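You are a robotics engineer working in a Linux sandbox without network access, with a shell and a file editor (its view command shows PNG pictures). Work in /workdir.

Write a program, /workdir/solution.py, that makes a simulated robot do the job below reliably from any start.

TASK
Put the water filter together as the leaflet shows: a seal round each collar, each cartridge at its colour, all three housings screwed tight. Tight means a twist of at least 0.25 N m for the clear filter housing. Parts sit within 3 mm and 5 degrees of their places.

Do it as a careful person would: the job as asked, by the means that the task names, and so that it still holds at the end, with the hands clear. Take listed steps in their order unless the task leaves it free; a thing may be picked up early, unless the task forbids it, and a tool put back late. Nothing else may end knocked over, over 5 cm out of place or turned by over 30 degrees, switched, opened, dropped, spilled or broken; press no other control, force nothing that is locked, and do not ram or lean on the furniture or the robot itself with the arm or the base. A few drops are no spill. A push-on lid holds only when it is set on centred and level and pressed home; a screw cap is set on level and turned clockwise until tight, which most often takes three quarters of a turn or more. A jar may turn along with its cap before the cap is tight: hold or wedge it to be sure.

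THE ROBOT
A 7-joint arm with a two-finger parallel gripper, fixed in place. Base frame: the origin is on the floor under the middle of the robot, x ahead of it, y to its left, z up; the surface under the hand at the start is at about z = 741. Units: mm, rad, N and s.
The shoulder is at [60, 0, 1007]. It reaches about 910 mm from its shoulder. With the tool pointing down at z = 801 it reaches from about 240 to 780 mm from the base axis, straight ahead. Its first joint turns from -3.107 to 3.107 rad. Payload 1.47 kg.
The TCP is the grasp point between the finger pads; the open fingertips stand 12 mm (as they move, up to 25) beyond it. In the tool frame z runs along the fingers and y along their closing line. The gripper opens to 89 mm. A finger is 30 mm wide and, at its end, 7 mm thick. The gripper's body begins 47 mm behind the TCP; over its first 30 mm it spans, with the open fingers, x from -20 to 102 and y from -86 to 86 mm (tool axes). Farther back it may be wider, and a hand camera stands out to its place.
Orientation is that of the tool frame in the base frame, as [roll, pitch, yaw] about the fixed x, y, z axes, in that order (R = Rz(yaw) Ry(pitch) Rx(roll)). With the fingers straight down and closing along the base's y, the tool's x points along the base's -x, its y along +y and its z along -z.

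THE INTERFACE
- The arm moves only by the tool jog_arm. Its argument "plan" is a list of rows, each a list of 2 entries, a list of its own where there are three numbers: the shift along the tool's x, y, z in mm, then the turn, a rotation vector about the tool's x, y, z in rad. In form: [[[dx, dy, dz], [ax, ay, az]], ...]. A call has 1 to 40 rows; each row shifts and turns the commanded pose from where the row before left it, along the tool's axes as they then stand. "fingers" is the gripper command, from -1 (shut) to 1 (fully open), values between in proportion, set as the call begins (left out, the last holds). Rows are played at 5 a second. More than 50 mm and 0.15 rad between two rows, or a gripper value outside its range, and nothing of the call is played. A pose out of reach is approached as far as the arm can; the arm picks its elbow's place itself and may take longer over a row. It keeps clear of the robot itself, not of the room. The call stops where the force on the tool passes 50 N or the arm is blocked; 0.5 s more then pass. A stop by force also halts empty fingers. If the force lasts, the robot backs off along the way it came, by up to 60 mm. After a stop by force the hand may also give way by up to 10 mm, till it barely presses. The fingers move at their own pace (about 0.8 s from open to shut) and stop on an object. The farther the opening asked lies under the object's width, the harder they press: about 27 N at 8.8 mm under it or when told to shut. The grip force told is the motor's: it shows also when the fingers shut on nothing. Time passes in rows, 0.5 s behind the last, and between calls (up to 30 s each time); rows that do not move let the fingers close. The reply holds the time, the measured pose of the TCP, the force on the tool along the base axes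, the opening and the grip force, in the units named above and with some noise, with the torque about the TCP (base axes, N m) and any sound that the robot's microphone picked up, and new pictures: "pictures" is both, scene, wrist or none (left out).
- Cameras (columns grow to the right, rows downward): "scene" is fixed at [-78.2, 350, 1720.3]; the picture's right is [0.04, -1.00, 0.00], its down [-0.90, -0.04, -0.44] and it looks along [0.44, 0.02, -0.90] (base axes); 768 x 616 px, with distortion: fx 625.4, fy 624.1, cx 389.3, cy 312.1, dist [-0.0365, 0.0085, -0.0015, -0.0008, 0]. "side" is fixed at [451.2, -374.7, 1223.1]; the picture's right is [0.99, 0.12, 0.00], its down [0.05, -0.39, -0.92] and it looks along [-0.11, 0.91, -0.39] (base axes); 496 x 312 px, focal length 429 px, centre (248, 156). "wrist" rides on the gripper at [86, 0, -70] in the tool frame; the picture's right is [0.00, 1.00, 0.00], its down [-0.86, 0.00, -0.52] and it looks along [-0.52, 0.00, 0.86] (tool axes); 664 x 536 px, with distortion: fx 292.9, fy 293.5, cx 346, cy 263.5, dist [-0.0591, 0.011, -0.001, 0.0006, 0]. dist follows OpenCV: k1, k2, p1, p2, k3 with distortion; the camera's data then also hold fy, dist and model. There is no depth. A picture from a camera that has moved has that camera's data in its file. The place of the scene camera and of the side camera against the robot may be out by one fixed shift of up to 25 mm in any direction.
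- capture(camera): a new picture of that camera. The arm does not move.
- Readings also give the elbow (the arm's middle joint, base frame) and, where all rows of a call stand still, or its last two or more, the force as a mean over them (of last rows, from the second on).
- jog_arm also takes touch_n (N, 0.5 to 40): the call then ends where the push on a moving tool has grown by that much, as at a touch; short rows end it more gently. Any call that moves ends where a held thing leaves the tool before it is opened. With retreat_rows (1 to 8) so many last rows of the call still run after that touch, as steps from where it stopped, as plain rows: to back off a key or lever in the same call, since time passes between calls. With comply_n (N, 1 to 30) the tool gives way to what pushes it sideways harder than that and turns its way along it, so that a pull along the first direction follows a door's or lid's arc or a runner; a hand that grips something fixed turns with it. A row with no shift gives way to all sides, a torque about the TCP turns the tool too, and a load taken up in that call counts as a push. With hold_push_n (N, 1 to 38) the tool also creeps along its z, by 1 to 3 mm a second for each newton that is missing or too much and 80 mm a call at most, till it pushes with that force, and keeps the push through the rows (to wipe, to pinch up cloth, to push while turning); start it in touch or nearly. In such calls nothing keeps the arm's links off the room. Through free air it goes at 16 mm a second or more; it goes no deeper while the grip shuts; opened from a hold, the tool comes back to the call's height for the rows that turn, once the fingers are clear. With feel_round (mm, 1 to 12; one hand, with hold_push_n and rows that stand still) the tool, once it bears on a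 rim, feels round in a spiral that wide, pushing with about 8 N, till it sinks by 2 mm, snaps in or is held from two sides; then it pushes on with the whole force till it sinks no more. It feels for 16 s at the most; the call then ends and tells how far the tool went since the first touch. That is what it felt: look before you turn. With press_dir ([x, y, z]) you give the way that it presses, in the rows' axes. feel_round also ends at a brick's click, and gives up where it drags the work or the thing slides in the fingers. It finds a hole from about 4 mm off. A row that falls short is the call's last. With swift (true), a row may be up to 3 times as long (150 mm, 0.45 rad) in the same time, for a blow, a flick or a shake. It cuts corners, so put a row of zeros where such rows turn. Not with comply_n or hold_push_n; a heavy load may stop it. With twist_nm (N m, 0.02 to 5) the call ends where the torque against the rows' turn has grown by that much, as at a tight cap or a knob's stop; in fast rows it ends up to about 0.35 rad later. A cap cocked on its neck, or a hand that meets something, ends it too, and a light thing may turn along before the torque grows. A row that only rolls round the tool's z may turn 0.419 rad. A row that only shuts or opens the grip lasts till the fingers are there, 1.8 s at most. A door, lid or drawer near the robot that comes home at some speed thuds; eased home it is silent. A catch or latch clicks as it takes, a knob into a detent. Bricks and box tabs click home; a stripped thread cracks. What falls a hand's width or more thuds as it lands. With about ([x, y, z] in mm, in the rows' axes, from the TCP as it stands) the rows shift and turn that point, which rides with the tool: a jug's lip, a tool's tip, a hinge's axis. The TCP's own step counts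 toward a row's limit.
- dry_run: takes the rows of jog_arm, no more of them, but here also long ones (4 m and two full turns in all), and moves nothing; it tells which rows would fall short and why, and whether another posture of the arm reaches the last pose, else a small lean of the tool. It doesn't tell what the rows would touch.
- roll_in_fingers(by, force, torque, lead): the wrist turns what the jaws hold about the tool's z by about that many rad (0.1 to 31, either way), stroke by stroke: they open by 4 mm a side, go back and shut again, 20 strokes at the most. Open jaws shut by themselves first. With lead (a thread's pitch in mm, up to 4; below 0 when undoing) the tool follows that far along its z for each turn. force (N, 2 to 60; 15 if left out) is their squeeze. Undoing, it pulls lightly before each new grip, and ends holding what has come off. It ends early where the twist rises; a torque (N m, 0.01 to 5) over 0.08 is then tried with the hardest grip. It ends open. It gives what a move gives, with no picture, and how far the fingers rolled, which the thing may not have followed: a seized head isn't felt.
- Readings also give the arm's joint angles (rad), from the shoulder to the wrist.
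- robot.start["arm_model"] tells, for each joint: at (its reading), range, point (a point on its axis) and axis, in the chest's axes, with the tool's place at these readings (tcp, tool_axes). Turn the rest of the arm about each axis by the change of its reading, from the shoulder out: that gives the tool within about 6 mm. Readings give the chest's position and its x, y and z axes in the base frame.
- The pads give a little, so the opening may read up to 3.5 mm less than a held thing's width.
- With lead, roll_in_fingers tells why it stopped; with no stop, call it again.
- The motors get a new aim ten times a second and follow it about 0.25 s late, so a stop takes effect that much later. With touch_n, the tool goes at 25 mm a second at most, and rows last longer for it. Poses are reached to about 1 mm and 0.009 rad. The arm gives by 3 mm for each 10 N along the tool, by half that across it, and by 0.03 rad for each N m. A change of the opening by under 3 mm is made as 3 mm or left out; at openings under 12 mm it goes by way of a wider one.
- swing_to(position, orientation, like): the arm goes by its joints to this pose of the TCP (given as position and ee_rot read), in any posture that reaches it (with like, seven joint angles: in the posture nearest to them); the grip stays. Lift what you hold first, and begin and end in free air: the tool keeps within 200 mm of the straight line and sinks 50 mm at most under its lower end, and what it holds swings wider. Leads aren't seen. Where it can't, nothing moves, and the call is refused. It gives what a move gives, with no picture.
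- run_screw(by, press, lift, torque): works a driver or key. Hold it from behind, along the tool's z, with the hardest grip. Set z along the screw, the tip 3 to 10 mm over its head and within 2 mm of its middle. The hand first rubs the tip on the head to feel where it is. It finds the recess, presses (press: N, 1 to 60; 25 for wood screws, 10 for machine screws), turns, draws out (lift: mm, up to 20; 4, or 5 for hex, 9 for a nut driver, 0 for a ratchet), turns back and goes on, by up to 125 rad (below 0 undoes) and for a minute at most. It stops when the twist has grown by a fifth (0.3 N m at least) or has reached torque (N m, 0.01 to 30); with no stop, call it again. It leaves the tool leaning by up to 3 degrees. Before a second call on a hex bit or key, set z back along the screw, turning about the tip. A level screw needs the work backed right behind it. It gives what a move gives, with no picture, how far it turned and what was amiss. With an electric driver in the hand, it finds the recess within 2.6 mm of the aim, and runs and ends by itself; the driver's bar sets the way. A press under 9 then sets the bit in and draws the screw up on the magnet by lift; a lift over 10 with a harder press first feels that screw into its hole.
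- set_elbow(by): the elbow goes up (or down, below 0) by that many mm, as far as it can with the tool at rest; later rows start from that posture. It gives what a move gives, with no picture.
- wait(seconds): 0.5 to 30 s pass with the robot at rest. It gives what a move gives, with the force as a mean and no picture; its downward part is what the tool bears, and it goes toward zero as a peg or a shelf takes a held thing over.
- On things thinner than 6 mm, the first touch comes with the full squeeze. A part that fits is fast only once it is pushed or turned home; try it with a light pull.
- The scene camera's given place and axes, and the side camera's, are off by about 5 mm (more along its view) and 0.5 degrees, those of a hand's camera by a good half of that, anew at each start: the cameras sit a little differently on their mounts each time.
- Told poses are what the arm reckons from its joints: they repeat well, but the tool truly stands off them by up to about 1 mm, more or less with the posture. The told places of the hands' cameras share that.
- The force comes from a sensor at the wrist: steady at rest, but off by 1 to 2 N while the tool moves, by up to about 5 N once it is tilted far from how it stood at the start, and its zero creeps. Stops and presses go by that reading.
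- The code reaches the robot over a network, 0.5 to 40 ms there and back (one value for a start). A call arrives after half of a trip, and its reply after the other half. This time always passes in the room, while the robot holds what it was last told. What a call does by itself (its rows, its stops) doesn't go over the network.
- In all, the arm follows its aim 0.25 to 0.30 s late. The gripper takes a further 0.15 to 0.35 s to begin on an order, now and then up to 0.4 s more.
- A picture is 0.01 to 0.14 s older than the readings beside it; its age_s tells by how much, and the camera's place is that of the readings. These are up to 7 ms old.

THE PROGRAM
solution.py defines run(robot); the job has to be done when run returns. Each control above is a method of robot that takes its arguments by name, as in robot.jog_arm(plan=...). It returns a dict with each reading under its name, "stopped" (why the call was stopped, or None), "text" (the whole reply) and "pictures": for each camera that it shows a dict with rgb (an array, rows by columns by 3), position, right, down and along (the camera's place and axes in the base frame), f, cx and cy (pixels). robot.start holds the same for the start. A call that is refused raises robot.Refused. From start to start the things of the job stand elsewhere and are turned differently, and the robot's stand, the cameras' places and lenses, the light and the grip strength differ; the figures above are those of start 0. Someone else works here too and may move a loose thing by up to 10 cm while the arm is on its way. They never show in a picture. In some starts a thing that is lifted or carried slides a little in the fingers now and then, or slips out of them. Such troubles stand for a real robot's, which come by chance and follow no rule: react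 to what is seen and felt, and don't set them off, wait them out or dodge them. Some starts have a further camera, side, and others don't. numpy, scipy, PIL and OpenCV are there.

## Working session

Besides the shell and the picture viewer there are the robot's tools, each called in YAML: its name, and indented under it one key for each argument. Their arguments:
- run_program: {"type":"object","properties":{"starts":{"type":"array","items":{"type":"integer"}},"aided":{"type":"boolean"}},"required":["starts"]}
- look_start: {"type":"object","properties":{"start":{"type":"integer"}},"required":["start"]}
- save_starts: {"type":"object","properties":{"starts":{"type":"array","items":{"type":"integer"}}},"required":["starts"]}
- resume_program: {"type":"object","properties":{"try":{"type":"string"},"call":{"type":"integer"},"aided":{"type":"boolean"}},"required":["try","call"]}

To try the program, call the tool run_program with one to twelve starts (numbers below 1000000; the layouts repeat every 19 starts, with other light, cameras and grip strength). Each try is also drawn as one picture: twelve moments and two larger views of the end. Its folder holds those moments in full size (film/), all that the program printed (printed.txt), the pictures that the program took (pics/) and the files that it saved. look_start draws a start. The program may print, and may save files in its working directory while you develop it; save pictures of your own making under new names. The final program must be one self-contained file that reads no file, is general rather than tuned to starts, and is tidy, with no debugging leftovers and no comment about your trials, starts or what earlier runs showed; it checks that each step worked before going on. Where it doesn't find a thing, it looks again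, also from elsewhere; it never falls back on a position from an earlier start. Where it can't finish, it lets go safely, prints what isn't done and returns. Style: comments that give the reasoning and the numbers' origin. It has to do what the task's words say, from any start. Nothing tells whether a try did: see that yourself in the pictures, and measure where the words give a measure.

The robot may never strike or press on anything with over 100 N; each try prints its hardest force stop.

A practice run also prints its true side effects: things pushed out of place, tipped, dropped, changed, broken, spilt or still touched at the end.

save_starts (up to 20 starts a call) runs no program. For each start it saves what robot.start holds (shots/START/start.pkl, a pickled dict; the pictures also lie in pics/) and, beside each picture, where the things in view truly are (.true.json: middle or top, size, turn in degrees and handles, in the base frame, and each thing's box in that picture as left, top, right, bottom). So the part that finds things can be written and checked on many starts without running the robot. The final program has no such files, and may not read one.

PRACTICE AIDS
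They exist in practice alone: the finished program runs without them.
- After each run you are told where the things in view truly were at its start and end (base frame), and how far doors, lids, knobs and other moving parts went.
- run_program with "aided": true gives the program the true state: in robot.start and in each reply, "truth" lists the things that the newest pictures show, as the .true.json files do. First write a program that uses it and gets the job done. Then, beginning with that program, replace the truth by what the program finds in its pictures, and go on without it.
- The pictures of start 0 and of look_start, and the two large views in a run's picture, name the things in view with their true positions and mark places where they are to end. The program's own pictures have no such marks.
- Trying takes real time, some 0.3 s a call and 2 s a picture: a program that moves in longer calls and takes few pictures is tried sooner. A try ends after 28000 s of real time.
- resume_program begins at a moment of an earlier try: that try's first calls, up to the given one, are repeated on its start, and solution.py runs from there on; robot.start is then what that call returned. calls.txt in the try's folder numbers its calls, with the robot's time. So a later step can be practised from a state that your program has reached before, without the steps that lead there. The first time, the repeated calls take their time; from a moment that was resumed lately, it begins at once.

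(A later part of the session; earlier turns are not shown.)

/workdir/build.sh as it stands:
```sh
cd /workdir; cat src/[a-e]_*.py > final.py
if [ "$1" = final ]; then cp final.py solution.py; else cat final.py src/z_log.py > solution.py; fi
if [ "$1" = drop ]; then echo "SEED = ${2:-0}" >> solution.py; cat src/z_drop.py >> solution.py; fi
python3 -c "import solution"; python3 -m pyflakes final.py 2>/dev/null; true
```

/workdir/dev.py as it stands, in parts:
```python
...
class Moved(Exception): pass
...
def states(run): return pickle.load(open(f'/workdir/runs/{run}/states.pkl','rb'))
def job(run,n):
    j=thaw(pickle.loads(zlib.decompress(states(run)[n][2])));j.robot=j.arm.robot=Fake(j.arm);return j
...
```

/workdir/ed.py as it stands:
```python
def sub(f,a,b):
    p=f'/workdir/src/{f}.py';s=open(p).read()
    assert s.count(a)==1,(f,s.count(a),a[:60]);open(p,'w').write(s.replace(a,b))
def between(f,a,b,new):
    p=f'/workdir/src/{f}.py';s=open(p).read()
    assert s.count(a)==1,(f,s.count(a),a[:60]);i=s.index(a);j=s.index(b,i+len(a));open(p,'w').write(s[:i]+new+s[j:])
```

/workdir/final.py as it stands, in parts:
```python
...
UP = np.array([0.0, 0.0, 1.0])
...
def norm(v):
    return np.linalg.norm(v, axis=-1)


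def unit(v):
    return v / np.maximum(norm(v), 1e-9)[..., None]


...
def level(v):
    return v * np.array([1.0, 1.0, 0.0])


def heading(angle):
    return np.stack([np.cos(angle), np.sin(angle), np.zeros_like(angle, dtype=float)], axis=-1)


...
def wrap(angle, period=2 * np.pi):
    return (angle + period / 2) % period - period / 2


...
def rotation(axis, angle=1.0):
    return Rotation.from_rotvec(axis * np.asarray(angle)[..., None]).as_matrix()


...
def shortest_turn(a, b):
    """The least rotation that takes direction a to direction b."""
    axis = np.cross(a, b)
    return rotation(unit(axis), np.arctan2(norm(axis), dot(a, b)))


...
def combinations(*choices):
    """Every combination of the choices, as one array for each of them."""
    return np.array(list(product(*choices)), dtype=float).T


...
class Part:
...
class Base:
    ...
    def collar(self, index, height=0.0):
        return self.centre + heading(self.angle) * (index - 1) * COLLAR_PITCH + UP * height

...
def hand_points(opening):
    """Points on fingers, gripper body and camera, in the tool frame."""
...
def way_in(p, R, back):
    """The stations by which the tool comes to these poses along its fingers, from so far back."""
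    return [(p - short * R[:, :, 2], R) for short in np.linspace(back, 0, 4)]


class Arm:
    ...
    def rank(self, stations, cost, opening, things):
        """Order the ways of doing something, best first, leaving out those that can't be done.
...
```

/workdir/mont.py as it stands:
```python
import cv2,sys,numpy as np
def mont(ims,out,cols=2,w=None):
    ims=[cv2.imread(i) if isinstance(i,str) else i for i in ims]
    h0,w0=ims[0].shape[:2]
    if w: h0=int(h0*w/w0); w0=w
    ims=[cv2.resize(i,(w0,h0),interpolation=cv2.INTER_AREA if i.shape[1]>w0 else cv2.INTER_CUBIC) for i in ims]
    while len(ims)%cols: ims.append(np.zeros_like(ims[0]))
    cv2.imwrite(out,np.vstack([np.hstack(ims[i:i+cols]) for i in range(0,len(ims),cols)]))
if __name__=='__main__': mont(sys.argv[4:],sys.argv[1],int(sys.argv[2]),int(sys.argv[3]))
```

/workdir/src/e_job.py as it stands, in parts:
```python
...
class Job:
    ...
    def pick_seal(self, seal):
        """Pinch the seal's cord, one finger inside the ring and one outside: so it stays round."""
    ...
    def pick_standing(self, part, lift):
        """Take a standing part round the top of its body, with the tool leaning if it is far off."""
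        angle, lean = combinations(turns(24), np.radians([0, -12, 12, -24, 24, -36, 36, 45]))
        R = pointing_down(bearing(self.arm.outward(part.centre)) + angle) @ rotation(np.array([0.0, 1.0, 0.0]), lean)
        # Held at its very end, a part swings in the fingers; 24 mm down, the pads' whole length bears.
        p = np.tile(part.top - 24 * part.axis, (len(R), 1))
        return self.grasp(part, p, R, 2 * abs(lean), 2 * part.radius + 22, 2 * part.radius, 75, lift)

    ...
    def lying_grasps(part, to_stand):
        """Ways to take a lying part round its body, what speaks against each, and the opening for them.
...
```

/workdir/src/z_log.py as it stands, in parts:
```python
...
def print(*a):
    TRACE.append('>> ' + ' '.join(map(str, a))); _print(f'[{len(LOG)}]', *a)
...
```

run_program:
  starts: [128,129,130,131,132,133,134,135,136,137]

```text
start 128: the program ran to its end; ended at 876 s after 439 calls; force stops 0; side effects: none; picture: runs/053_start128/film.png
truly, at the start (base frame, mm): water filter base middle [449.0, 299.0, 808.0], turned -44.0 degrees; red seal ring middle [325.0, 250.0, 759.0], turned -64.0 degrees; white filter cartridge middle [664.0, 31.0, 800.0], turned 108.0 degrees; red seal ring middle [362.0, 174.0, 759.0], turned -64.0 degrees; black filter cartridge middle [537.0, 64.0, 800.0], turned -91.0 degrees; red seal ring middle [399.0, 97.0, 759.0], turned -64.0 degrees; orange filter cartridge middle [615.0, 131.0, 800.0], turned -53.0 degrees; clear filter housing middle [160.0, 384.0, 774.0], turned 129.0 degrees; clear filter housing middle [263.0, 459.0, 774.0], turned 32.0 degrees; clear filter housing middle [356.0, 594.0, 774.0], turned 62.0 degrees; seal rest middle [362.0, 174.0, 751.0],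 turned -64.0 degrees; water filter leaflet middle [645.0, 429.0, 878.0], turned -40.0 degrees
truly, at the end (base frame, mm): water filter base middle [448.0, 298.0, 808.0], turned -43.0 degrees; red seal ring middle [370.0, 373.0, 785.0], turned -47.0 degrees; white filter cartridge middle [371.0, 372.0, 838.0], turned 168.0 degrees; red seal ring middle [432.0, 315.0, 785.0], turned -49.0 degrees; black filter cartridge middle [432.0, 314.0, 838.0], turned -61.0 degrees; red seal ring middle [494.0, 255.0, 785.0], turned -53.0 degrees; orange filter cartridge middle [494.0, 256.0, 838.0], turned -27.0 degrees; clear filter housing middle [370.0, 372.0, 857.0], turned 126.0 degrees; clear filter housing middle [432.0, 314.0, 857.0], turned -4.0 degrees; clear filter housing middle [494.0, 256.0, 857.0], turned -6.0 degrees; seal rest middle [362.0, 174.0, 751.0], turned -64.0 degrees; water filter leaflet middle [645.0, 429.0, 878.0], turned -40.0 degrees
The housing is tight at 0.54 N m.
The housing is tight at 0.53 N m.
Collar 3, housing: the housing left the fingers.
The housing is tight at 0.54 N m.
The filter is put together and tight.

start 129: the program ran to its end; ended at 865 s after 422 calls; force stops 0; side effects: none; picture: runs/053_start129/film.png
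truly, at the start (base frame, mm): water filter base middle [533.0, 431.0, 805.0], turned -38.0 degrees; red seal ring middle [290.0, 333.0, 756.0], turned -35.0 degrees; white filter cartridge middle [506.0, 283.0, 797.0], turned -39.0 degrees; red seal ring middle [359.0, 284.0, 756.0], turned -35.0 degrees; black filter cartridge middle [555.0, 154.0, 797.0], turned -157.0 degrees; red seal ring middle [429.0, 236.0, 756.0], turned -35.0 degrees; orange filter cartridge middle [726.0, 299.0, 797.0], turned -31.0 degrees; clear filter housing middle [172.0, 496.0, 771.0], turned 42.0 degrees; clear filter housing middle [239.0, 437.0, 771.0], turned 43.0 degrees; clear filter housing middle [299.0, 603.0, 771.0], turned 178.0 degrees; seal rest middle [359.0, 284.0, 748.0], turned -35.0 degrees; water filter leaflet middle [633.0, 582.0, 875.0], turned -41.0 degrees
truly, at the end (base frame, mm): water filter base middle [533.0, 432.0, 805.0], turned -38.0 degrees; red seal ring middle [448.0, 498.0, 782.0], turned -41.0 degrees; white filter cartridge middle [449.0, 497.0, 835.0], turned -9.0 degrees; red seal ring middle [516.0, 446.0, 782.0], turned -34.0 degrees; black filter cartridge middle [515.0, 445.0, 835.0], turned -107.0 degrees; red seal ring middle [583.0, 392.0, 782.0], turned -21.0 degrees; orange filter cartridge middle [583.0, 393.0, 835.0], turned -32.0 degrees; clear filter housing middle [516.0, 445.0, 854.0], turned 132.0 degrees; clear filter housing middle [449.0, 498.0, 854.0], turned -19.0 degrees; clear filter housing middle [582.0, 393.0, 854.0], turned 81.0 degrees; seal rest middle [359.0, 284.0, 748.0], turned -35.0 degrees
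Collar 3: the seal does not sit right.
The housing is tight at 0.44 N m.
The housing is tight at 0.60 N m.
The housing is tight at 0.45 N m.
The filter is put together and tight.

start 130: the program ran to its end; ended at 968 s after 491 calls; force stops 0; side effects: none; picture: runs/053_start130/film.png
truly, at the start (base frame, mm): water filter base middle [497.0, 469.0, 802.0], turned -30.0 degrees; red seal ring middle [344.0, 406.0, 753.0], turned -46.0 degrees; white filter cartridge middle [711.0, 241.0, 794.0], turned 98.0 degrees; red seal ring middle [403.0, 345.0, 753.0], turned -46.0 degrees; black filter cartridge middle [562.0, 232.0, 794.0], turned -146.0 degrees; red seal ring middle [462.0, 283.0, 753.0], turned -46.0 degrees; orange filter cartridge middle [761.0, 308.0, 794.0], turned -58.0 degrees; clear filter housing middle [221.0, 464.0, 768.0], turned -86.0 degrees; clear filter housing middle [224.0, 621.0, 768.0], turned -70.0 degrees; clear filter housing middle [321.0, 695.0, 768.0], turned -122.0 degrees; seal rest middle [403.0, 345.0, 745.0], turned -46.0 degrees; water filter leaflet middle [669.0, 580.0, 872.0], turned -38.0 degrees
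truly, at the end (base frame, mm): water filter base middle [497.0, 469.0, 802.0], turned -30.0 degrees; red seal ring middle [405.0, 523.0, 779.0], turned -40.0 degrees; white filter cartridge middle [405.0, 523.0, 832.0], turned 148.0 degrees; red seal ring middle [477.0, 480.0, 779.0], turned -46.0 degrees; black filter cartridge middle [478.0, 480.0, 832.0], turned -116.0 degrees; red seal ring middle [551.0, 436.0, 779.0], turned -35.0 degrees; orange filter cartridge middle [552.0, 438.0, 832.0], turned -59.0 degrees; clear filter housing middle [404.0, 523.0, 851.0], turned 125.0 degrees; clear filter housing middle [478.0, 480.0, 851.0], turned -47.0 degrees; clear filter housing middle [551.0, 437.0, 851.0], turned 106.0 degrees; seal rest middle [403.0, 345.0, 745.0], turned -46.0 degrees
Collar 3: the seal does not sit right.
Collar 3: the seal does not sit right.
The housing is tight at 0.45 N m.
The housing is tight at 0.46 N m.
The housing is tight at 0.51 N m.
The filter is put together and tight.

start 131: the program ran to its end; ended at 852 s after 434 calls; force stops 0; side effects: none; picture: runs/053_start131/film.png
truly, at the start (base frame, mm): water filter base middle [487.0, -125.0, 804.0], turned -89.0 degrees; red seal ring middle [328.0, -58.0, 755.0], turned -78.0 degrees; white filter cartridge middle [391.0, -376.0, 796.0], turned -15.0 degrees; red seal ring middle [345.0, -141.0, 755.0], turned -78.0 degrees; black filter cartridge middle [307.0, -328.0, 796.0], turned 59.0 degrees; red seal ring middle [363.0, -224.0, 755.0], turned -78.0 degrees; orange filter cartridge middle [515.0, -388.0, 796.0], turned 175.0 degrees; clear filter housing middle [345.0, 221.0, 770.0], turned 73.0 degrees; clear filter housing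 middle [487.0, 185.0, 770.0], turned 104.0 degrees; clear filter housing middle [591.0, 190.0, 811.0], turned -105.0 degrees; seal rest middle [345.0, -141.0, 747.0], turned -78.0 degrees
truly, at the end (base frame, mm): water filter base middle [487.0, -125.0, 804.0], turned -89.0 degrees; red seal ring middle [485.0, -17.0, 781.0], turned -75.0 degrees; white filter cartridge middle [486.0, -18.0, 834.0], turned 35.0 degrees; red seal ring middle [486.0, -103.0, 781.0], turned -77.0 degrees; black filter cartridge middle [487.0, -103.0, 834.0], turned 93.0 degrees; red seal ring middle [487.0, -187.0, 781.0], turned -72.0 degrees; orange filter cartridge middle [488.0, -188.0, 834.0], turned -155.0 degrees; clear filter housing middle [486.0, -103.0, 853.0], turned 101.0 degrees; clear filter housing middle [487.0, -188.0, 853.0], turned -51.0 degrees; clear filter housing middle [485.0, -18.0, 853.0], turned 129.0 degrees; seal rest middle [345.0, -141.0, 747.0], turned -78.0 degrees; water filter leaflet middle [736.0, -28.0, 874.0], turned -95.0 degrees
Looking elsewhere: the spigots of the filter base are not to be seen.
The housing is tight at 0.55 N m.
The housing is tight at 0.50 N m.
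Collar 3, housing: the housing left the fingers.
The housing is tight at 0.54 N m.
The filter is put together and tight.

start 132: the program ran to its end; ended at 929 s after 503 calls; force stops 0; side effects: none; picture: runs/053_start132/film.png
truly, at the start (base frame, mm): water filter base middle [406.0, 543.0, 807.0], turned -26.0 degrees; red seal ring middle [271.0, 403.0, 758.0], turned -37.0 degrees; white filter cartridge middle [647.0, 335.0, 799.0], turned 88.0 degrees; red seal ring middle [340.0, 352.0, 758.0], turned -37.0 degrees; black filter cartridge middle [519.0, 332.0, 799.0], turned -45.0 degrees; red seal ring middle [408.0, 302.0, 758.0], turned -37.0 degrees; orange filter cartridge middle [664.0, 427.0, 799.0], turned 62.0 degrees; clear filter housing middle [121.0, 469.0, 773.0], turned -79.0 degrees; clear filter housing middle [127.0, 602.0, 773.0], turned 150.0 degrees; clear filter housing middle [161.0, 792.0, 773.0], turned -128.0 degrees; seal rest middle [340.0, 352.0, 750.0], turned -37.0 degrees
truly, at the end (base frame, mm): water filter base middle [406.0, 543.0, 807.0], turned -26.0 degrees; red seal ring middle [310.0, 590.0, 784.0], turned -38.0 degrees; white filter cartridge middle [310.0, 590.0, 837.0], turned 138.0 degrees; red seal ring middle [386.0, 553.0, 784.0], turned -36.0 degrees; black filter cartridge middle [387.0, 553.0, 837.0], turned -15.0 degrees; red seal ring middle [462.0, 515.0, 784.0], turned -28.0 degrees; orange filter cartridge middle [462.0, 517.0, 837.0], turned 122.0 degrees; clear filter housing middle [309.0, 590.0, 855.0], turned -45.0 degrees; clear filter housing middle [386.0, 553.0, 855.0], turned -66.0 degrees; clear filter housing middle [145.0, 835.0, 773.0],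 turned -67.0 degrees; seal rest middle [340.0, 352.0, 750.0], turned -37.0 degrees
Collar 1, housing: the housing left the fingers.
The housing is tight at 0.73 N m.
The housing is tight at 0.44 N m.
Collar 3, housing: the housing is not where it was seen.
Collar 3, housing: the housing is out of reach.
Collar 3, housing: the housing is out of reach.
Collar 3, housing: the housing is out of reach.
Collar 3, housing: the housing is out of reach.
Collar 3, housing: the housing is out of reach.
Collar 3, housing: the housing is out of reach.
Collar 3, housing: the housing is out of reach.
Collar 3, housing: the housing is out of reach.
Collar 3, housing: the housing is out of reach.
Collar 3, housing: the housing is out of reach.
Collar 3, housing: the housing is out of reach.
Collar 3, housing: the housing is out of reach.
Collar 3, housing: the housing is out of reach.
Not done: housing on collar 3.

start 133: the program ran to its end; ended at 1057 s after 522 calls; force stops 0; side effects: none; picture: runs/053_start133/film.png
truly, at the start (base frame, mm): water filter base middle [307.0, 471.0, 795.0], turned 132.0 degrees; red seal ring middle [216.0, 355.0, 746.0], turned -49.0 degrees; white filter cartridge middle [521.0, 290.0, 787.0], turned 131.0 degrees; red seal ring middle [272.0, 291.0, 746.0], turned -49.0 degrees; black filter cartridge middle [426.0, 170.0, 787.0], turned 50.0 degrees; red seal ring middle [329.0, 227.0, 746.0], turned -49.0 degrees; orange filter cartridge middle [612.0, 319.0, 787.0], turned 16.0 degrees; clear filter housing middle [52.0, 481.0, 761.0], turned -75.0 degrees; clear filter housing middle [93.0, 644.0, 761.0], turned -5.0 degrees; clear filter housing middle [156.0, 718.0, 801.0], turned -64.0 degrees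; seal rest middle [272.0, 291.0, 738.0], turned -49.0 degrees; water filter leaflet middle [466.0, 598.0, 865.0], turned -48.0 degrees
truly, at the end (base frame, mm): water filter base middle [308.0, 471.0, 795.0], turned 132.0 degrees; red seal ring middle [322.0, 455.0, 772.0], turned -56.0 degrees; white filter cartridge middle [379.0, 390.0, 825.0], turned 150.0 degrees; red seal ring middle [379.0, 391.0, 772.0], turned -45.0 degrees; black filter cartridge middle [323.0, 453.0, 825.0], turned 80.0 degrees; red seal ring middle [266.0, 517.0, 772.0], turned 62.0 degrees; orange filter cartridge middle [267.0, 517.0, 825.0], turned 56.0 degrees; clear filter housing middle [322.0, 454.0, 843.0], turned -128.0 degrees; clear filter housing middle [266.0, 518.0, 843.0], turned 100.0 degrees; clear filter housing middle [379.0, 391.0, 843.0], turned 57.0 degrees; seal rest middle [272.0, 291.0, 738.0], turned -49.0 degrees
Collar 3, seal: the seal left the fingers.
Collar 1, housing: the housing left the fingers.
Collar 1, housing: the housing left the fingers.
The housing is tight at 0.67 N m.
Collar 2, housing: the housing is not where it was seen.
The housing is tight at 0.51 N m.
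The housing is tight at 0.63 N m.
The filter is put together and tight.

start 134: the program ran to its end; ended at 1012 s after 512 calls; force stops 0; side effects: none; picture: runs/053_start134/film.png
truly, at the start (base frame, mm): water filter base middle [508.0, 231.0, 794.0], turned 138.0 degrees; red seal ring middle [353.0, 170.0, 745.0], turned -53.0 degrees; white filter cartridge middle [655.0, 10.0, 786.0], turned 133.0 degrees; red seal ring middle [405.0, 102.0, 745.0], turned -53.0 degrees; black filter cartridge middle [542.0, -72.0, 786.0], turned -33.0 degrees; red seal ring middle [456.0, 35.0, 745.0], turned -53.0 degrees; orange filter cartridge middle [738.0, 88.0, 786.0], turned 94.0 degrees; clear filter housing middle [193.0, 313.0, 760.0], turned 11.0 degrees; clear filter housing middle [275.0, 387.0, 760.0], turned -30.0 degrees; clear filter housing middle [380.0, 593.0, 760.0], turned -106.0 degrees; seal rest middle [405.0, 102.0, 737.0], turned -53.0 degrees; water filter leaflet middle [633.0, 398.0, 863.0], turned -52.0 degrees
truly, at the end (base frame, mm): water filter base middle [507.0, 231.0, 794.0], turned 138.0 degrees; red seal ring middle [461.0, 272.0, 771.0], turned 158.0 degrees; white filter cartridge middle [587.0, 158.0, 824.0], turned 155.0 degrees; red seal ring middle [523.0, 216.0, 771.0], turned -41.0 degrees; black filter cartridge middle [524.0, 216.0, 824.0], turned -4.0 degrees; red seal ring middle [587.0, 159.0, 771.0], turned -43.0 degrees; orange filter cartridge middle [461.0, 274.0, 824.0], turned -60.0 degrees; clear filter housing middle [587.0, 158.0, 842.0], turned 92.0 degrees; clear filter housing middle [524.0, 216.0, 842.0], turned -14.0 degrees; clear filter housing middle [461.0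, 273.0, 842.0], turned -27.0 degrees; seal rest middle [405.0, 102.0, 737.0], turned -53.0 degrees; water filter leaflet middle [633.0, 399.0, 863.0], turned -52.0 degrees
Collar 2, seal: the seal is out of reach.
Collar 3, orange cartridge: the orange cartridge left the fingers.
The housing is tight at 0.56 N m.
The housing is tight at 0.63 N m.
The housing is tight at 0.44 N m.
The filter is put together and tight.

start 135: the program ran to its end; ended at 994 s after 493 calls; force stops 0; side effects: none; picture: runs/053_start135/film.png
truly, at the start (base frame, mm): water filter base middle [442.0, 483.0, 810.0], turned -40.0 degrees; red seal ring middle [234.0, 420.0, 761.0], turned -27.0 degrees; white filter cartridge middle [589.0, 307.0, 802.0], turned 50.0 degrees; red seal ring middle [309.0, 381.0, 761.0], turned -27.0 degrees; black filter cartridge middle [474.0, 294.0, 802.0], turned 34.0 degrees; red seal ring middle [385.0, 342.0, 761.0], turned -27.0 degrees; orange filter cartridge middle [739.0, 463.0, 802.0], turned 119.0 degrees; clear filter housing middle [85.0, 588.0, 776.0], turned 150.0 degrees; clear filter housing middle [193.0, 603.0, 776.0], turned -88.0 degrees; clear filter housing middle [218.0, 786.0, 776.0], turned 28.0 degrees; seal rest middle [309.0, 381.0, 753.0], turned -27.0 degrees; water filter leaflet middle [545.0, 708.0, 880.0], turned -40.0 degrees
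truly, at the end (base frame, mm): water filter base middle [441.0, 483.0, 810.0], turned -40.0 degrees; red seal ring middle [490.0, 443.0, 787.0], turned -48.0 degrees; white filter cartridge middle [360.0, 552.0, 840.0], turned 90.0 degrees; red seal ring middle [359.0, 552.0, 787.0], turned -26.0 degrees; black filter cartridge middle [424.0, 496.0, 840.0], turned 54.0 degrees; red seal ring middle [424.0, 496.0, 787.0], turned -19.0 degrees; orange filter cartridge middle [489.0, 442.0, 840.0], turned -160.0 degrees; clear filter housing middle [359.0, 552.0, 858.0], turned 114.0 degrees; clear filter housing middle [424.0, 497.0, 858.0], turned -9.0 degrees; clear filter housing middle [489.0, 442.0, 858.0], turned 153.0 degrees; seal rest middle [309.0, 381.0, 753.0], turned -27.0 degrees
The housing is tight at 0.45 N m.
The housing is tight at 0.59 N m.
Collar 3, housing: the housing is not where it was seen.
The housing is tight at 0.46 N m.
The filter is put together and tight.

start 136: the program ran to its end; ended at 866 s after 436 calls; force stops 0; side effects: none; picture: runs/053_start136/film.png
truly, at the start (base frame, mm): water filter base middle [582.0, 339.0, 812.0], turned -42.0 degrees; red seal ring middle [398.0, 312.0, 763.0], turned -41.0 degrees; white filter cartridge middle [728.0, 98.0, 804.0], turned -151.0 degrees; red seal ring middle [462.0, 256.0, 763.0], turned -41.0 degrees; black filter cartridge middle [647.0, 85.0, 804.0], turned -148.0 degrees; red seal ring middle [526.0, 200.0, 763.0], turned -41.0 degrees; orange filter cartridge middle [820.0, 161.0, 804.0], turned -93.0 degrees; clear filter housing middle [331.0, 431.0, 778.0], turned 42.0 degrees; clear filter housing middle [342.0, 564.0, 778.0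], turned 150.0 degrees; clear filter housing middle [453.0, 663.0, 778.0], turned -18.0 degrees
truly, at the end (base frame, mm): water filter base middle [581.0, 339.0, 812.0], turned -42.0 degrees; red seal ring middle [500.0, 409.0, 789.0], turned -41.0 degrees; white filter cartridge middle [501.0, 411.0, 842.0], turned -111.0 degrees; red seal ring middle [564.0, 353.0, 789.0], turned -40.0 degrees; black filter cartridge middle [565.0, 354.0, 842.0], turned -118.0 degrees; red seal ring middle [627.0, 298.0, 789.0], turned -42.0 degrees; orange filter cartridge middle [629.0, 297.0, 842.0], turned -103.0 degrees; clear filter housing middle [501.0, 410.0, 861.0], turned -38.0 degrees; clear filter housing middle [564.0, 354.0, 861.0], turned -50.0 degrees; clear filter housing middle [628.0, 297.0, 861.0], turned -63.0 degrees; seal rest middle [462.0, 256.0, 755.0], turned -41.0 degrees
The housing is tight at 0.56 N m.
The housing is tight at 0.67 N m.
The housing is tight at 0.49 N m.
The filter is put together and tight.

start 137: the program ran to its end; ended at 882 s after 435 calls; force stops 0; side effects: none; picture: runs/053_start137/film.png
truly, at the start (base frame, mm): water filter base middle [392.0, 469.0, 809.0], turned -43.0 degrees; red seal ring middle [206.0, 352.0, 760.0], turned -27.0 degrees; white filter cartridge middle [548.0, 245.0, 801.0], turned -15.0 degrees; red seal ring middle [281.0, 313.0, 760.0], turned -27.0 degrees; black filter cartridge middle [465.0, 197.0, 801.0], turned -38.0 degrees; red seal ring middle [357.0, 273.0, 760.0], turned -27.0 degrees; orange filter cartridge middle [632.0, 310.0, 801.0], turned -164.0 degrees; clear filter housing middle [52.0, 462.0, 775.0], turned -56.0 degrees; clear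 filter housing middle [119.0, 541.0, 775.0], turned -39.0 degrees; clear filter housing middle [176.0, 631.0, 775.0], turned 135.0 degrees; seal rest middle [281.0, 313.0, 752.0], turned -27.0 degrees; clear sweets lid middle [-27.0, 702.0, 787.0], turned -34.0 degrees
truly, at the end (base frame, mm): water filter base middle [392.0, 469.0, 809.0], turned -43.0 degrees; red seal ring middle [314.0, 544.0, 786.0], turned -29.0 degrees; white filter cartridge middle [314.0, 543.0, 839.0], turned 44.0 degrees; red seal ring middle [376.0, 485.0, 786.0], turned -26.0 degrees; black filter cartridge middle [375.0, 485.0, 839.0], turned -26.0 degrees; red seal ring middle [438.0, 427.0, 786.0], turned -17.0 degrees; orange filter cartridge middle [438.0, 426.0, 839.0], turned -144.0 degrees; clear filter housing middle [314.0, 543.0, 857.0], turned 153.0 degrees; clear filter housing middle [376.0, 484.0, 857.0], turned 103.0 degrees; clear filter housing middle [438.0, 426.0, 857.0], turned -4.0 degrees; seal rest middle [281.0, 313.0, 752.0], turned -27.0 degrees
The housing is tight at 0.45 N m.
Collar 2, housing: the housing left the fingers.
The housing is tight at 0.43 N m.
The housing is tight at 0.45 N m.
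The filter is put together and tight.
```

```bash
cd /workdir && cp solution.py final_053.py && cp -r src src_bak9 && ls runs/053_start132/film | tail -4; bash build.sh; cat dev.py | head -70; cat mkres.py
```

```text
08_586s.png
09_689s.png
10_809s.png
11_929s.png
import pickle,glob,cv2,numpy as np,os,sys,time
np.set_printoptions(precision=2,suppress=True,linewidth=200)
for f in sorted(glob.glob('/workdir/src/[a-e]_*.py')): exec(compile(open(f).read(),f,'exec'))
from mont import mont
def log(run):
    L=pickle.load(open(f'/workdir/runs/{run}/log.pkl','rb'))
    if L[-1]['base']: L[0]['white']=white_of([view(L,0),view(L,1)],Base(*L[-1]['base']))
    return L
def view(L,n,mount=None):
    e=L[n];p=dict(e['pic']);p['rgb']=cv2.imdecode(p['rgb'],1)
    v=View(p,L[-1]['mount'] if mount is None else mount,L[0].get('white',np.ones(3)));v.base=L[-1]['base'] and Base(*(e['base'] or L[-1]['base']));v.truth=e['truth'];v.e=e;v.n=n;return v
def bgr(v):
    im=np.ascontiguousarray(cv2.imdecode(v.e['pic']['rgb'],1)[...,::-1]);cv2.putText(im,str(v.n),(5,22),0,.8,(0,255,255),2);return im
if __name__=='__main__':
    ims=[]
    for a in sys.argv[3:]:
        if 'start' in a: L=log(a)
        else: ims.append(bgr(view(L,int(a))))
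    mont(ims,'v/a.png',int(sys.argv[1]),int(sys.argv[2]))
import zlib
_s=open('/workdir/src/z_log.py').read();exec(_s[_s.index('def thaw'):_s.index('STATES = []')])
class Moved(Exception): pass
class Fake:
    class Refused(Exception): pass
    def __init__(s,arm): s.arm=arm;s.t=0;s.cmd=arm.aim;s.width=None
    def jog_arm(s,plan,fingers=None,**o):
        a=s.arm;p,R=s.cmd;poses=[]
        for d,r in plan: p=p+R@d;R=R@rotation(np.array(r,float));poses.append((p,R))
        q=a.kinematics.follow(a.q,poses)
        if q is None: raise Trouble('FAKE: cannot follow')
        s.cmd=(p,R);s.t+=len(plan)*.2+.5
        w=a.opening if fingers is None else (fingers+1)*44.5 if fingers>-1 else s.width
        return {'position':p,'ee_rot':Rotation.from_matrix(R).as_euler('xyz'),'joint angles':q[-1],'grip_width':w,'stopped':None,'time':s.t}
def states(run): return pickle.load(open(f'/workdir/runs/{run}/states.pkl','rb'))
def job(run,n):
    j=thaw(pickle.loads(zlib.decompress(states(run)[n][2])));j.robot=j.arm.robot=Fake(j.arm);return j
def draw_map(j,extra=()):
    c=j.clutter;im=np.where(c.busy[...,None],np.uint8([60,60,60]),np.uint8([220,220,220]))
    for t in j.things(j.table,j.clutter): im[t.distance(c.grid+25*UP)<0]=(200,100,0)
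    im=cv2.resize(im,None,fx=2,fy=2,interpolation=0);px=lambda p:tuple(np.int32((p[:2]-c.grid[0,0,:2])/1.5))
    cv2.polylines(im,[cv2.convexHull(np.array([px(p) for p in j.on_table]))],True,(0,160,0))
    for r in (330,660): cv2.circle(im,px(j.arm.kinematics.shoulder),int(r/1.5),(0,0,255))
    for p in extra: cv2.circle(im,px(p),3,(255,0,255),-1)
    cv2.circle(im,px(j.arm.p),6,(0,200,255),2)
    return np.ascontiguousarray(im[150:850,150:850][::-1])
import sys,pickle,base64,os
os.system('bash /workdir/build.sh')
run,st,code=sys.argv[1:4]
if st.startswith('p'):
    e=pickle.load(open(f'runs/{run}/log.pkl','rb'))[int(st[1:])];e={k:e[k] for k in ('mount','base','leaflet','loose','fitted')}
    init=f'''e = pickle.loads(base64.b64decode({base64.b64encode(pickle.dumps(e))!r}))
    j = Job(robot); j.mount = e['mount']; j.base = Base(*e['base']); j.table = Table(j.base.centre[2]); j.leaflet = Leaflet(**e['leaflet'])
    j.clutter = Clutter(j.base.centre); j.loose = [Part(**p) for p in e['loose']]; j.fitted = {{k: j.base.seated(*k) for k in e['fitted']}}
    j.on_table = [p.centre for p in j.loose]'''
else:
    s=pickle.load(open(f'runs/{run}/states.pkl','rb'))[int(st)];print(s[:2]);os.system(f'grep " {s[1]} s" runs/{run}/calls.txt')
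    init=f'''j = thaw(pickle.loads(zlib.decompress(base64.b64decode({base64.b64encode(s[2])!r}))))
    j.robot = j.arm.robot = robot; j.arm.read(robot.start if 'position' in robot.start else robot.wait(seconds=0.5)); JOB.append(j)'''
open('solution.py','a').write(f'''
import base64
def _run(robot):
    {init}
    arm = j.arm
'''+''.join('    '+l+'\n' for l in code.split('\n')))
```

View /workdir/runs/053_start132/film.png

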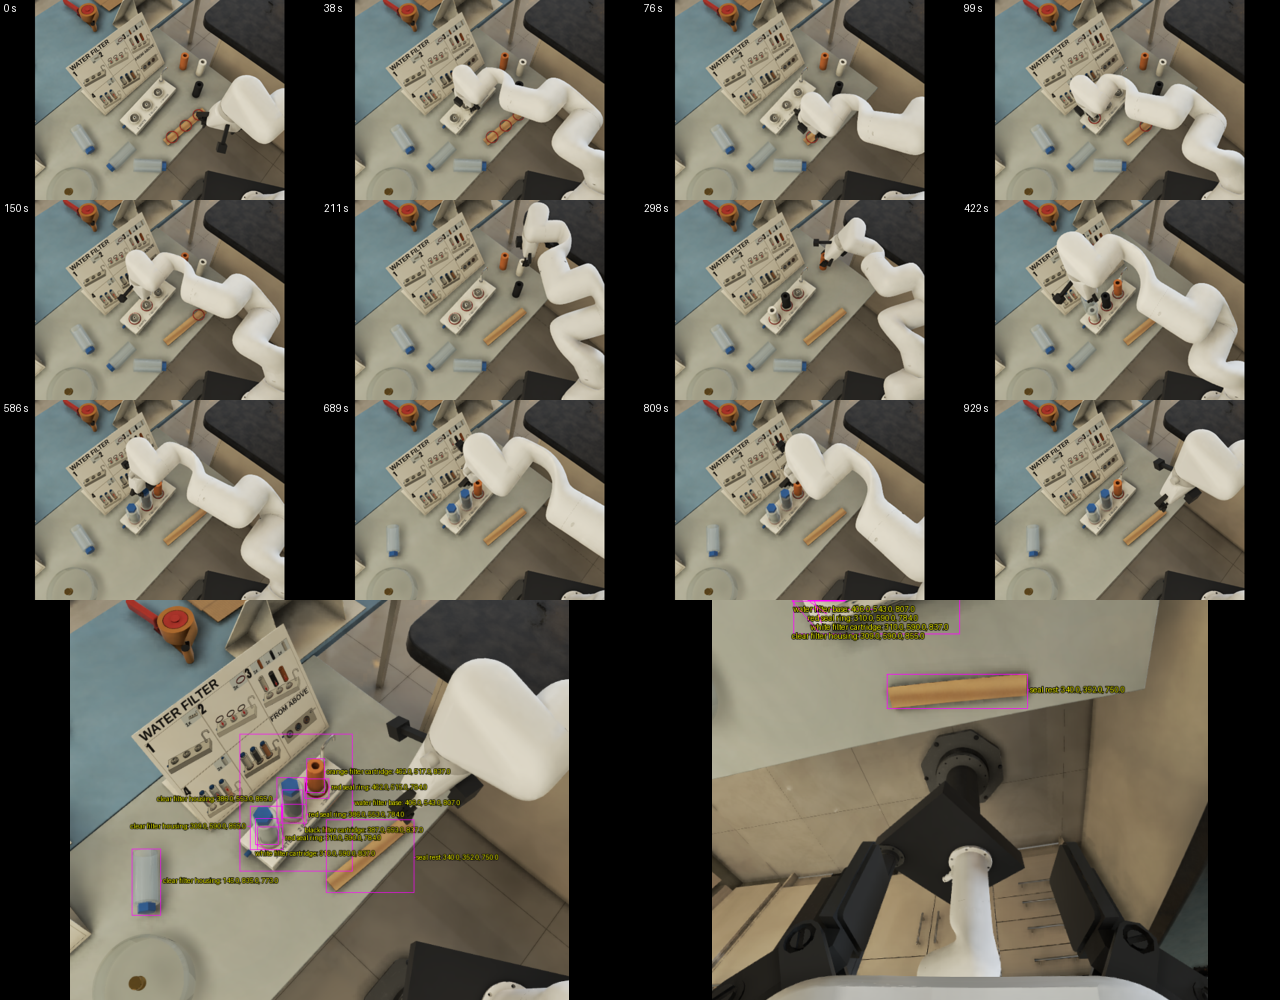

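```bash
cd /workdir && cat > t40.py <<'E'
from dev import *
j=job('052_start118',6); a=j.arm; z=j.table.z; S=level(a.kinematics.shoulder); out=heading(np.radians(80)); th=[j.table]
def reach(f):
    best=0
    for r in range(760,1000,10):
        if f(S+r*out): best=r
        else: break
    return best
for kind in ('housing','white'):
    res=[]
    for b in range(0,181,15):
        def f(c):
            part=Part(kind,c,heading(np.radians(80+b))); part.centre=c+UP*(z+part.radius)
            p,R,cost,op=j.lying_grasps(part,False)
            return a.rank(way_in(p,R,75)+[(p+40*UP,R)],cost,op,th)
        res.append(reach(f))
    print(kind,'lying',res)
    def g(c):
        part=Part(kind,c,UP); part.centre=c+UP*(z+part.length/2)
        j.grasp=lambda part,p,R,cost,op,w,back,lift: a.rank(way_in(p,R,back)+[(p+lift*UP,R)],cost,op,th)
        return j.pick_standing(part,100 if kind=='white' else 50)
    print(kind,'standing',reach(g))
def s(c):
    def ap(part,p,R,cost,op,back,lift): raise Moved(a.rank(way_in(p,R,back)+[(p+lift*UP,R)],cost,op,th))
    j.approach=ap
    try: j.pick_seal(Part('seal',c+UP*(z+2),UP))
    except Moved as m: return m.args[0]
print('seal',[r for r in range(650,900,10) if s(S+r*out)][-1:])
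E
time python3 t40.py
```

```text
housing lying [870, 890, 890, 860, 840, 800, 780, 800, 830, 850, 870, 870, 860]
housing standing 850
white lying [880, 880, 880, 850, 810, 790, 790, 790, 810, 840, 870, 860, 860]
white standing 850
seal [740]
real	0m13.846s
user	0m13.949s
sys	0m0.052s
```

```bash
cd /workdir && cat > t41.py <<'E'
from dev import *
S=np.array([60,0,0.])
seen=set()
for d in sorted(glob.glob('runs/0[2-5]*')):
    try: st=states(d[5:]); J=[pickle.loads(zlib.decompress(s[2])) for s in st]
    except Exception: continue
    if len(J)<2: continue
    B=[Base(j['base']['centre'],j['base']['angle']) for j in J]
    r=lambda b:max(norm(level(b.collar(i)-S)) for i in range(3))
    seen.add(round(r(B[0]),-1))
    if norm(B[0].centre-B[-1].centre)>6: print(d,(B[-1].centre-B[0].centre)[:2].round(),round(np.degrees(wrap(B[-1].angle-B[0].angle))),round(r(B[0])),round(r(B[-1])))
print(sorted(seen))
E
python3 t41.py; for r in 020_start3 020_start6 023_start3; do grep -h "water filter base" runs/$r/*.txt runs/$r/*.json 2>/dev/null | head -2 | cut -c1-120; done; ls runs/023_start3
```

```text
runs/020_start3 [258. 108.] 81 642 977
calls.txt
film
film.png
log.pkl
pics
printed.txt
solution.py
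states.pkl
trace.txtTraceback (most recent call last):
  File "/workdir/t41.py", line 8, in <module>
    B=[Base(j['base']['centre'],j['base']['angle']) for j in J]
            ~~~~~~~~~^^^^^^^^^^
TypeError: 'NoneType' object is not subscriptable
```

```bash
cd /workdir && sed -i "s/    if len(J)<2: continue/    J=[j for j in J if j['base']]\n    if len(J)<2: continue/" t41.py && python3 t41.py
```

```text
runs/020_start3 [258. 108.] 81 642 977
runs/047_start20 [10. 16.] 6 551 572
[np.float64(470.0), np.float64(500.0), np.float64(540.0), np.float64(550.0), np.float64(560.0), np.float64(600.0), np.float64(630.0), np.float64(640.0), np.float64(650.0), np.float64(660.0), np.float64(670.0), np.float64(690.0)]
```

```bash
cd /workdir && python3 - <<'E'
from ed import sub
sub('e_job','''    @staticmethod
    def lying_grasps(part, to_stand):
''','''    def lying_grasps(self, part, to_stand):
''')
sub('e_job','''        Otherwise it may lean either way, which adds some 50 mm of reach for every 10 degrees.
''','''        Otherwise it may lean any way, which adds some 40 mm of reach for every 10 degrees.
''')
sub('e_job','''        lean, shift, roll, flip = combinations(np.radians(leans), shifts, np.radians([0, -8, 8, -16, 16]), [0, np.pi])
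''','''        rolls = [0, -8, 8, -16, 16] + ([] if to_stand else [-22, 22, -28, 28, -33, 33, -38, 38])
        lean, shift, roll, flip = combinations(np.radians(leans), shifts, np.radians(rolls), [0, np.pi])
''')
sub('e_job','''        width = 2 * part.radius
        p = part.centre + shift''','''        width, opening = 2 * part.radius, 2 * part.radius + 16
        p = part.centre + shift''')
sub('e_job','''        return p, R, cost, width + 16
''','''        else:   # leaning far, the lower finger would meet the table, so the grip may be as shallow as 4 mm
            lowest = (p[:, None] + hand_points(opening) @ R.transpose(0, 2, 1))[..., 2].min(axis=1)
            short = np.maximum(0, (self.table.z + 1 - lowest) / -R[:, 2, 2])
            p -= short[:, None] * R[:, :, 2]
            cost += np.where(short < part.radius / 2 - 4, short, np.inf)
        return p, R, cost, opening
''')
sub('e_job','-36, 36, 45]))','-36, 36, 45, 53, 60]))')
E
python3 t40.py
```

```text
housing lying [900, 890, 890, 890, 880, 870, 840, 860, 870, 880, 870, 880, 890]
housing standing 870
white lying [880, 900, 890, 870, 850, 840, 830, 840, 840, 860, 880, 880, 860]
white standing 860
seal [740]
```

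```bash
cd /workdir && python3 - <<'E'
from ed import sub
sub('e_job','''        R = rotation(UP, angle) @ shortest_turn(axis, UP if upright else unit(level(axis))) @ arm.R
''','''        R = shortest_turn(axis, UP if upright else unit(level(axis))) @ arm.R
        if not upright:     # both fingers equally high, so that neither meets the table as they open
            R = shortest_turn(R[:, 1], unit(level(R[:, 1]))) @ R
        R = rotation(UP, angle) @ R
''')
E
bash build.sh; diff -r src src_bak9 | head -50; grep -n "^3[5-9][0-9]" runs/053_start132/calls.txt | sed -n '1,50p' | cut -c1-60 | awk 'NR%6==0'
```

```text
diff -r src/e_job.py src_bak9/e_job.py
324c324
<         angle, lean = combinations(turns(24), np.radians([0, -12, 12, -24, 24, -36, 36, 45, 53, 60]))
---
>         angle, lean = combinations(turns(24), np.radians([0, -12, 12, -24, 24, -36, 36, 45]))
338c338,339
<     def lying_grasps(self, part, to_stand):
---
>     @staticmethod
>     def lying_grasps(part, to_stand):
342c343
<         Otherwise it may lean any way, which adds some 40 mm of reach for every 10 degrees.
---
>         Otherwise it may lean either way, which adds some 50 mm of reach for every 10 degrees.
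346,347c347
<         rolls = [0, -8, 8, -16, 16] + ([] if to_stand else [-22, 22, -28, 28, -33, 33, -38, 38])
<         lean, shift, roll, flip = combinations(np.radians(leans), shifts, np.radians(rolls), [0, np.pi])
---
>         lean, shift, roll, flip = combinations(np.radians(leans), shifts, np.radians([0, -8, 8, -16, 16]), [0, np.pi])
351c351
<         width, opening = 2 * part.radius, 2 * part.radius + 16
---
>         width = 2 * part.radius
357,362c357
<         else:   # leaning far, the lower finger would meet the table, so the grip may be as shallow as 4 mm
<             lowest = (p[:, None] + hand_points(opening) @ R.transpose(0, 2, 1))[..., 2].min(axis=1)
<             short = np.maximum(0, (self.table.z + 1 - lowest) / -R[:, 2, 2])
<             p -= short[:, None] * R[:, :, 2]
<             cost += np.where(short < part.radius / 2 - 4, short, np.inf)
<         return p, R, cost, opening
---
>         return p, R, cost, width + 16
438,441c433
<         R = shortest_turn(axis, UP if upright else unit(level(axis))) @ arm.R
<         if not upright:     # both fingers equally high, so that neither meets the table as they open
<             R = shortest_turn(R[:, 1], unit(level(R[:, 1]))) @ R
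<         R = rotation(UP, angle) @ R
---
>         R = rotation(UP, angle) @ shortest_turn(axis, UP if upright else unit(level(axis))) @ arm.R
355:355 671.3 s capture
361:361 689.0 s capture
367:367 696.9 s capture
373:373 706.7 s jog_arm
379:379 715.8 s capture
385:385 723.4 s capture
391:391 737.1 s jog_arm
397:397 746.6 s jog_arm
```

run_program:
  starts: [132,134,130]

```text
start 132: the program ran to its end; ended at 920 s after 457 calls; force stops 0; side effects: none; picture: runs/054_start132/film.png
truly, at the start (base frame, mm): water filter base middle [406.0, 543.0, 807.0], turned -26.0 degrees; red seal ring middle [271.0, 403.0, 758.0], turned -37.0 degrees; white filter cartridge middle [647.0, 335.0, 799.0], turned 88.0 degrees; red seal ring middle [340.0, 352.0, 758.0], turned -37.0 degrees; black filter cartridge middle [519.0, 332.0, 799.0], turned -45.0 degrees; red seal ring middle [408.0, 302.0, 758.0], turned -37.0 degrees; orange filter cartridge middle [664.0, 427.0, 799.0], turned 62.0 degrees; clear filter housing middle [121.0, 469.0, 773.0], turned -79.0 degrees; clear filter housing middle [127.0, 602.0, 773.0], turned 150.0 degrees; clear filter housing middle [161.0, 792.0, 773.0], turned -128.0 degrees; seal rest middle [340.0, 352.0, 750.0], turned -37.0 degrees
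truly, at the end (base frame, mm): water filter base middle [406.0, 543.0, 807.0], turned -26.0 degrees; red seal ring middle [309.0, 589.0, 784.0], turned -41.0 degrees; white filter cartridge middle [309.0, 590.0, 837.0], turned 148.0 degrees; red seal ring middle [386.0, 552.0, 784.0], turned -28.0 degrees; black filter cartridge middle [386.0, 552.0, 837.0], turned 23.0 degrees; red seal ring middle [462.0, 515.0, 784.0], turned -16.0 degrees; orange filter cartridge middle [463.0, 516.0, 837.0], turned 122.0 degrees; clear filter housing middle [309.0, 589.0, 855.0], turned -42.0 degrees; clear filter housing middle [386.0, 553.0, 855.0], turned -74.0 degrees; clear filter housing middle [463.0, 516.0, 855.0], turned -74.0 degrees; seal rest middle [340.0, 352.0, 750.0], turned -37.0 degrees
[58] The housing is tight at 0.43 N m.
[67] hand housing seen [ 0.   0.  -3.6] tilt 0 true None
[67] The housing is tight at 0.50 N m.
[72] Collar 3, housing: the housing left the fingers.
[86] hand housing seen [ 0.   0.  -5.7] tilt 3 true None
[86] The housing is tight at 0.54 N m.
[88] The filter is put together and tight.
[88] twists [0.43, 0.5, 0.54]

start 134: the program ran to its end; ended at 934 s after 472 calls; force stops 0; side effects: none; picture: runs/054_start134/film.png
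truly, at the start (base frame, mm): water filter base middle [508.0, 231.0, 794.0], turned 138.0 degrees; red seal ring middle [353.0, 170.0, 745.0], turned -53.0 degrees; white filter cartridge middle [655.0, 10.0, 786.0], turned 133.0 degrees; red seal ring middle [405.0, 102.0, 745.0], turned -53.0 degrees; black filter cartridge middle [542.0, -72.0, 786.0], turned -33.0 degrees; red seal ring middle [456.0, 35.0, 745.0], turned -53.0 degrees; orange filter cartridge middle [738.0, 88.0, 786.0], turned 94.0 degrees; clear filter housing middle [193.0, 313.0, 760.0], turned 11.0 degrees; clear filter housing middle [275.0, 387.0, 760.0], turned -30.0 degrees; clear filter housing middle [380.0, 593.0, 760.0], turned -106.0 degrees; seal rest middle [405.0, 102.0, 737.0], turned -53.0 degrees; water filter leaflet middle [633.0, 398.0, 863.0], turned -52.0 degrees
truly, at the end (base frame, mm): water filter base middle [507.0, 232.0, 794.0], turned 138.0 degrees; red seal ring middle [460.0, 273.0, 771.0], turned 156.0 degrees; white filter cartridge middle [588.0, 159.0, 824.0], turned 155.0 degrees; red seal ring middle [524.0, 217.0, 771.0], turned -42.0 degrees; black filter cartridge middle [525.0, 216.0, 824.0], turned -3.0 degrees; red seal ring middle [587.0, 160.0, 771.0], turned -41.0 degrees; orange filter cartridge middle [461.0, 274.0, 824.0], turned 119.0 degrees; clear filter housing middle [587.0, 160.0, 842.0], turned 73.0 degrees; clear filter housing middle [524.0, 217.0, 842.0], turned -21.0 degrees; clear filter housing middle [461.0, 273.0, 842.0], turned 105.0 degrees; seal rest middle [405.0, 102.0, 737.0], turned -53.0 degrees; water filter leaflet middle [633.0, 398.0, 863.0], turned -52.0 degrees
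[29] Collar 2, seal: the seal is out of reach.
[51] hand white seen [ 0.   0.  -3.1] tilt 0 true None
[72] The housing is tight at 0.52 N m.
[84] The housing is tight at 0.53 N m.
[89] Collar 3, housing: the housing is not where it was seen.
[98] The housing is tight at 0.48 N m.
[100] The filter is put together and tight.
[100] twists [0.52, 0.53, 0.48]

start 130: the program ran to its end; ended at 844 s after 418 calls; force stops 0; side effects: none; picture: runs/054_start130/film.png
truly, at the start (base frame, mm): water filter base middle [497.0, 469.0, 802.0], turned -30.0 degrees; red seal ring middle [344.0, 406.0, 753.0], turned -46.0 degrees; white filter cartridge middle [711.0, 241.0, 794.0], turned 98.0 degrees; red seal ring middle [403.0, 345.0, 753.0], turned -46.0 degrees; black filter cartridge middle [562.0, 232.0, 794.0], turned -146.0 degrees; red seal ring middle [462.0, 283.0, 753.0], turned -46.0 degrees; orange filter cartridge middle [761.0, 308.0, 794.0], turned -58.0 degrees; clear filter housing middle [221.0, 464.0, 768.0], turned -86.0 degrees; clear filter housing middle [224.0, 621.0, 768.0], turned -70.0 degrees; clear filter housing middle [321.0, 695.0, 768.0], turned -122.0 degrees; seal rest middle [403.0, 345.0, 745.0], turned -46.0 degrees; water filter leaflet middle [669.0, 580.0, 872.0], turned -38.0 degrees
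truly, at the end (base frame, mm): water filter base middle [497.0, 469.0, 802.0], turned -30.0 degrees; red seal ring middle [404.0, 521.0, 779.0], turned -44.0 degrees; white filter cartridge middle [404.0, 523.0, 832.0], turned 139.0 degrees; red seal ring middle [478.0, 480.0, 779.0], turned -48.0 degrees; black filter cartridge middle [478.0, 480.0, 832.0], turned -116.0 degrees; red seal ring middle [551.0, 437.0, 779.0], turned -34.0 degrees; orange filter cartridge middle [551.0, 438.0, 832.0], turned -58.0 degrees; clear filter housing middle [404.0, 522.0, 851.0], turned -27.0 degrees; clear filter housing middle [478.0, 480.0, 851.0], turned -72.0 degrees; clear filter housing middle [551.0, 437.0, 851.0], turned 92.0 degrees; seal rest middle [404.0, 345.0, 745.0], turned -46.0 degrees
[60] The housing is tight at 0.45 N m.
[69] The housing is tight at 0.47 N m.
[78] The housing is tight at 0.60 N m.
[80] The filter is put together and tight.
[80] twists [0.45, 0.47, 0.6]
```

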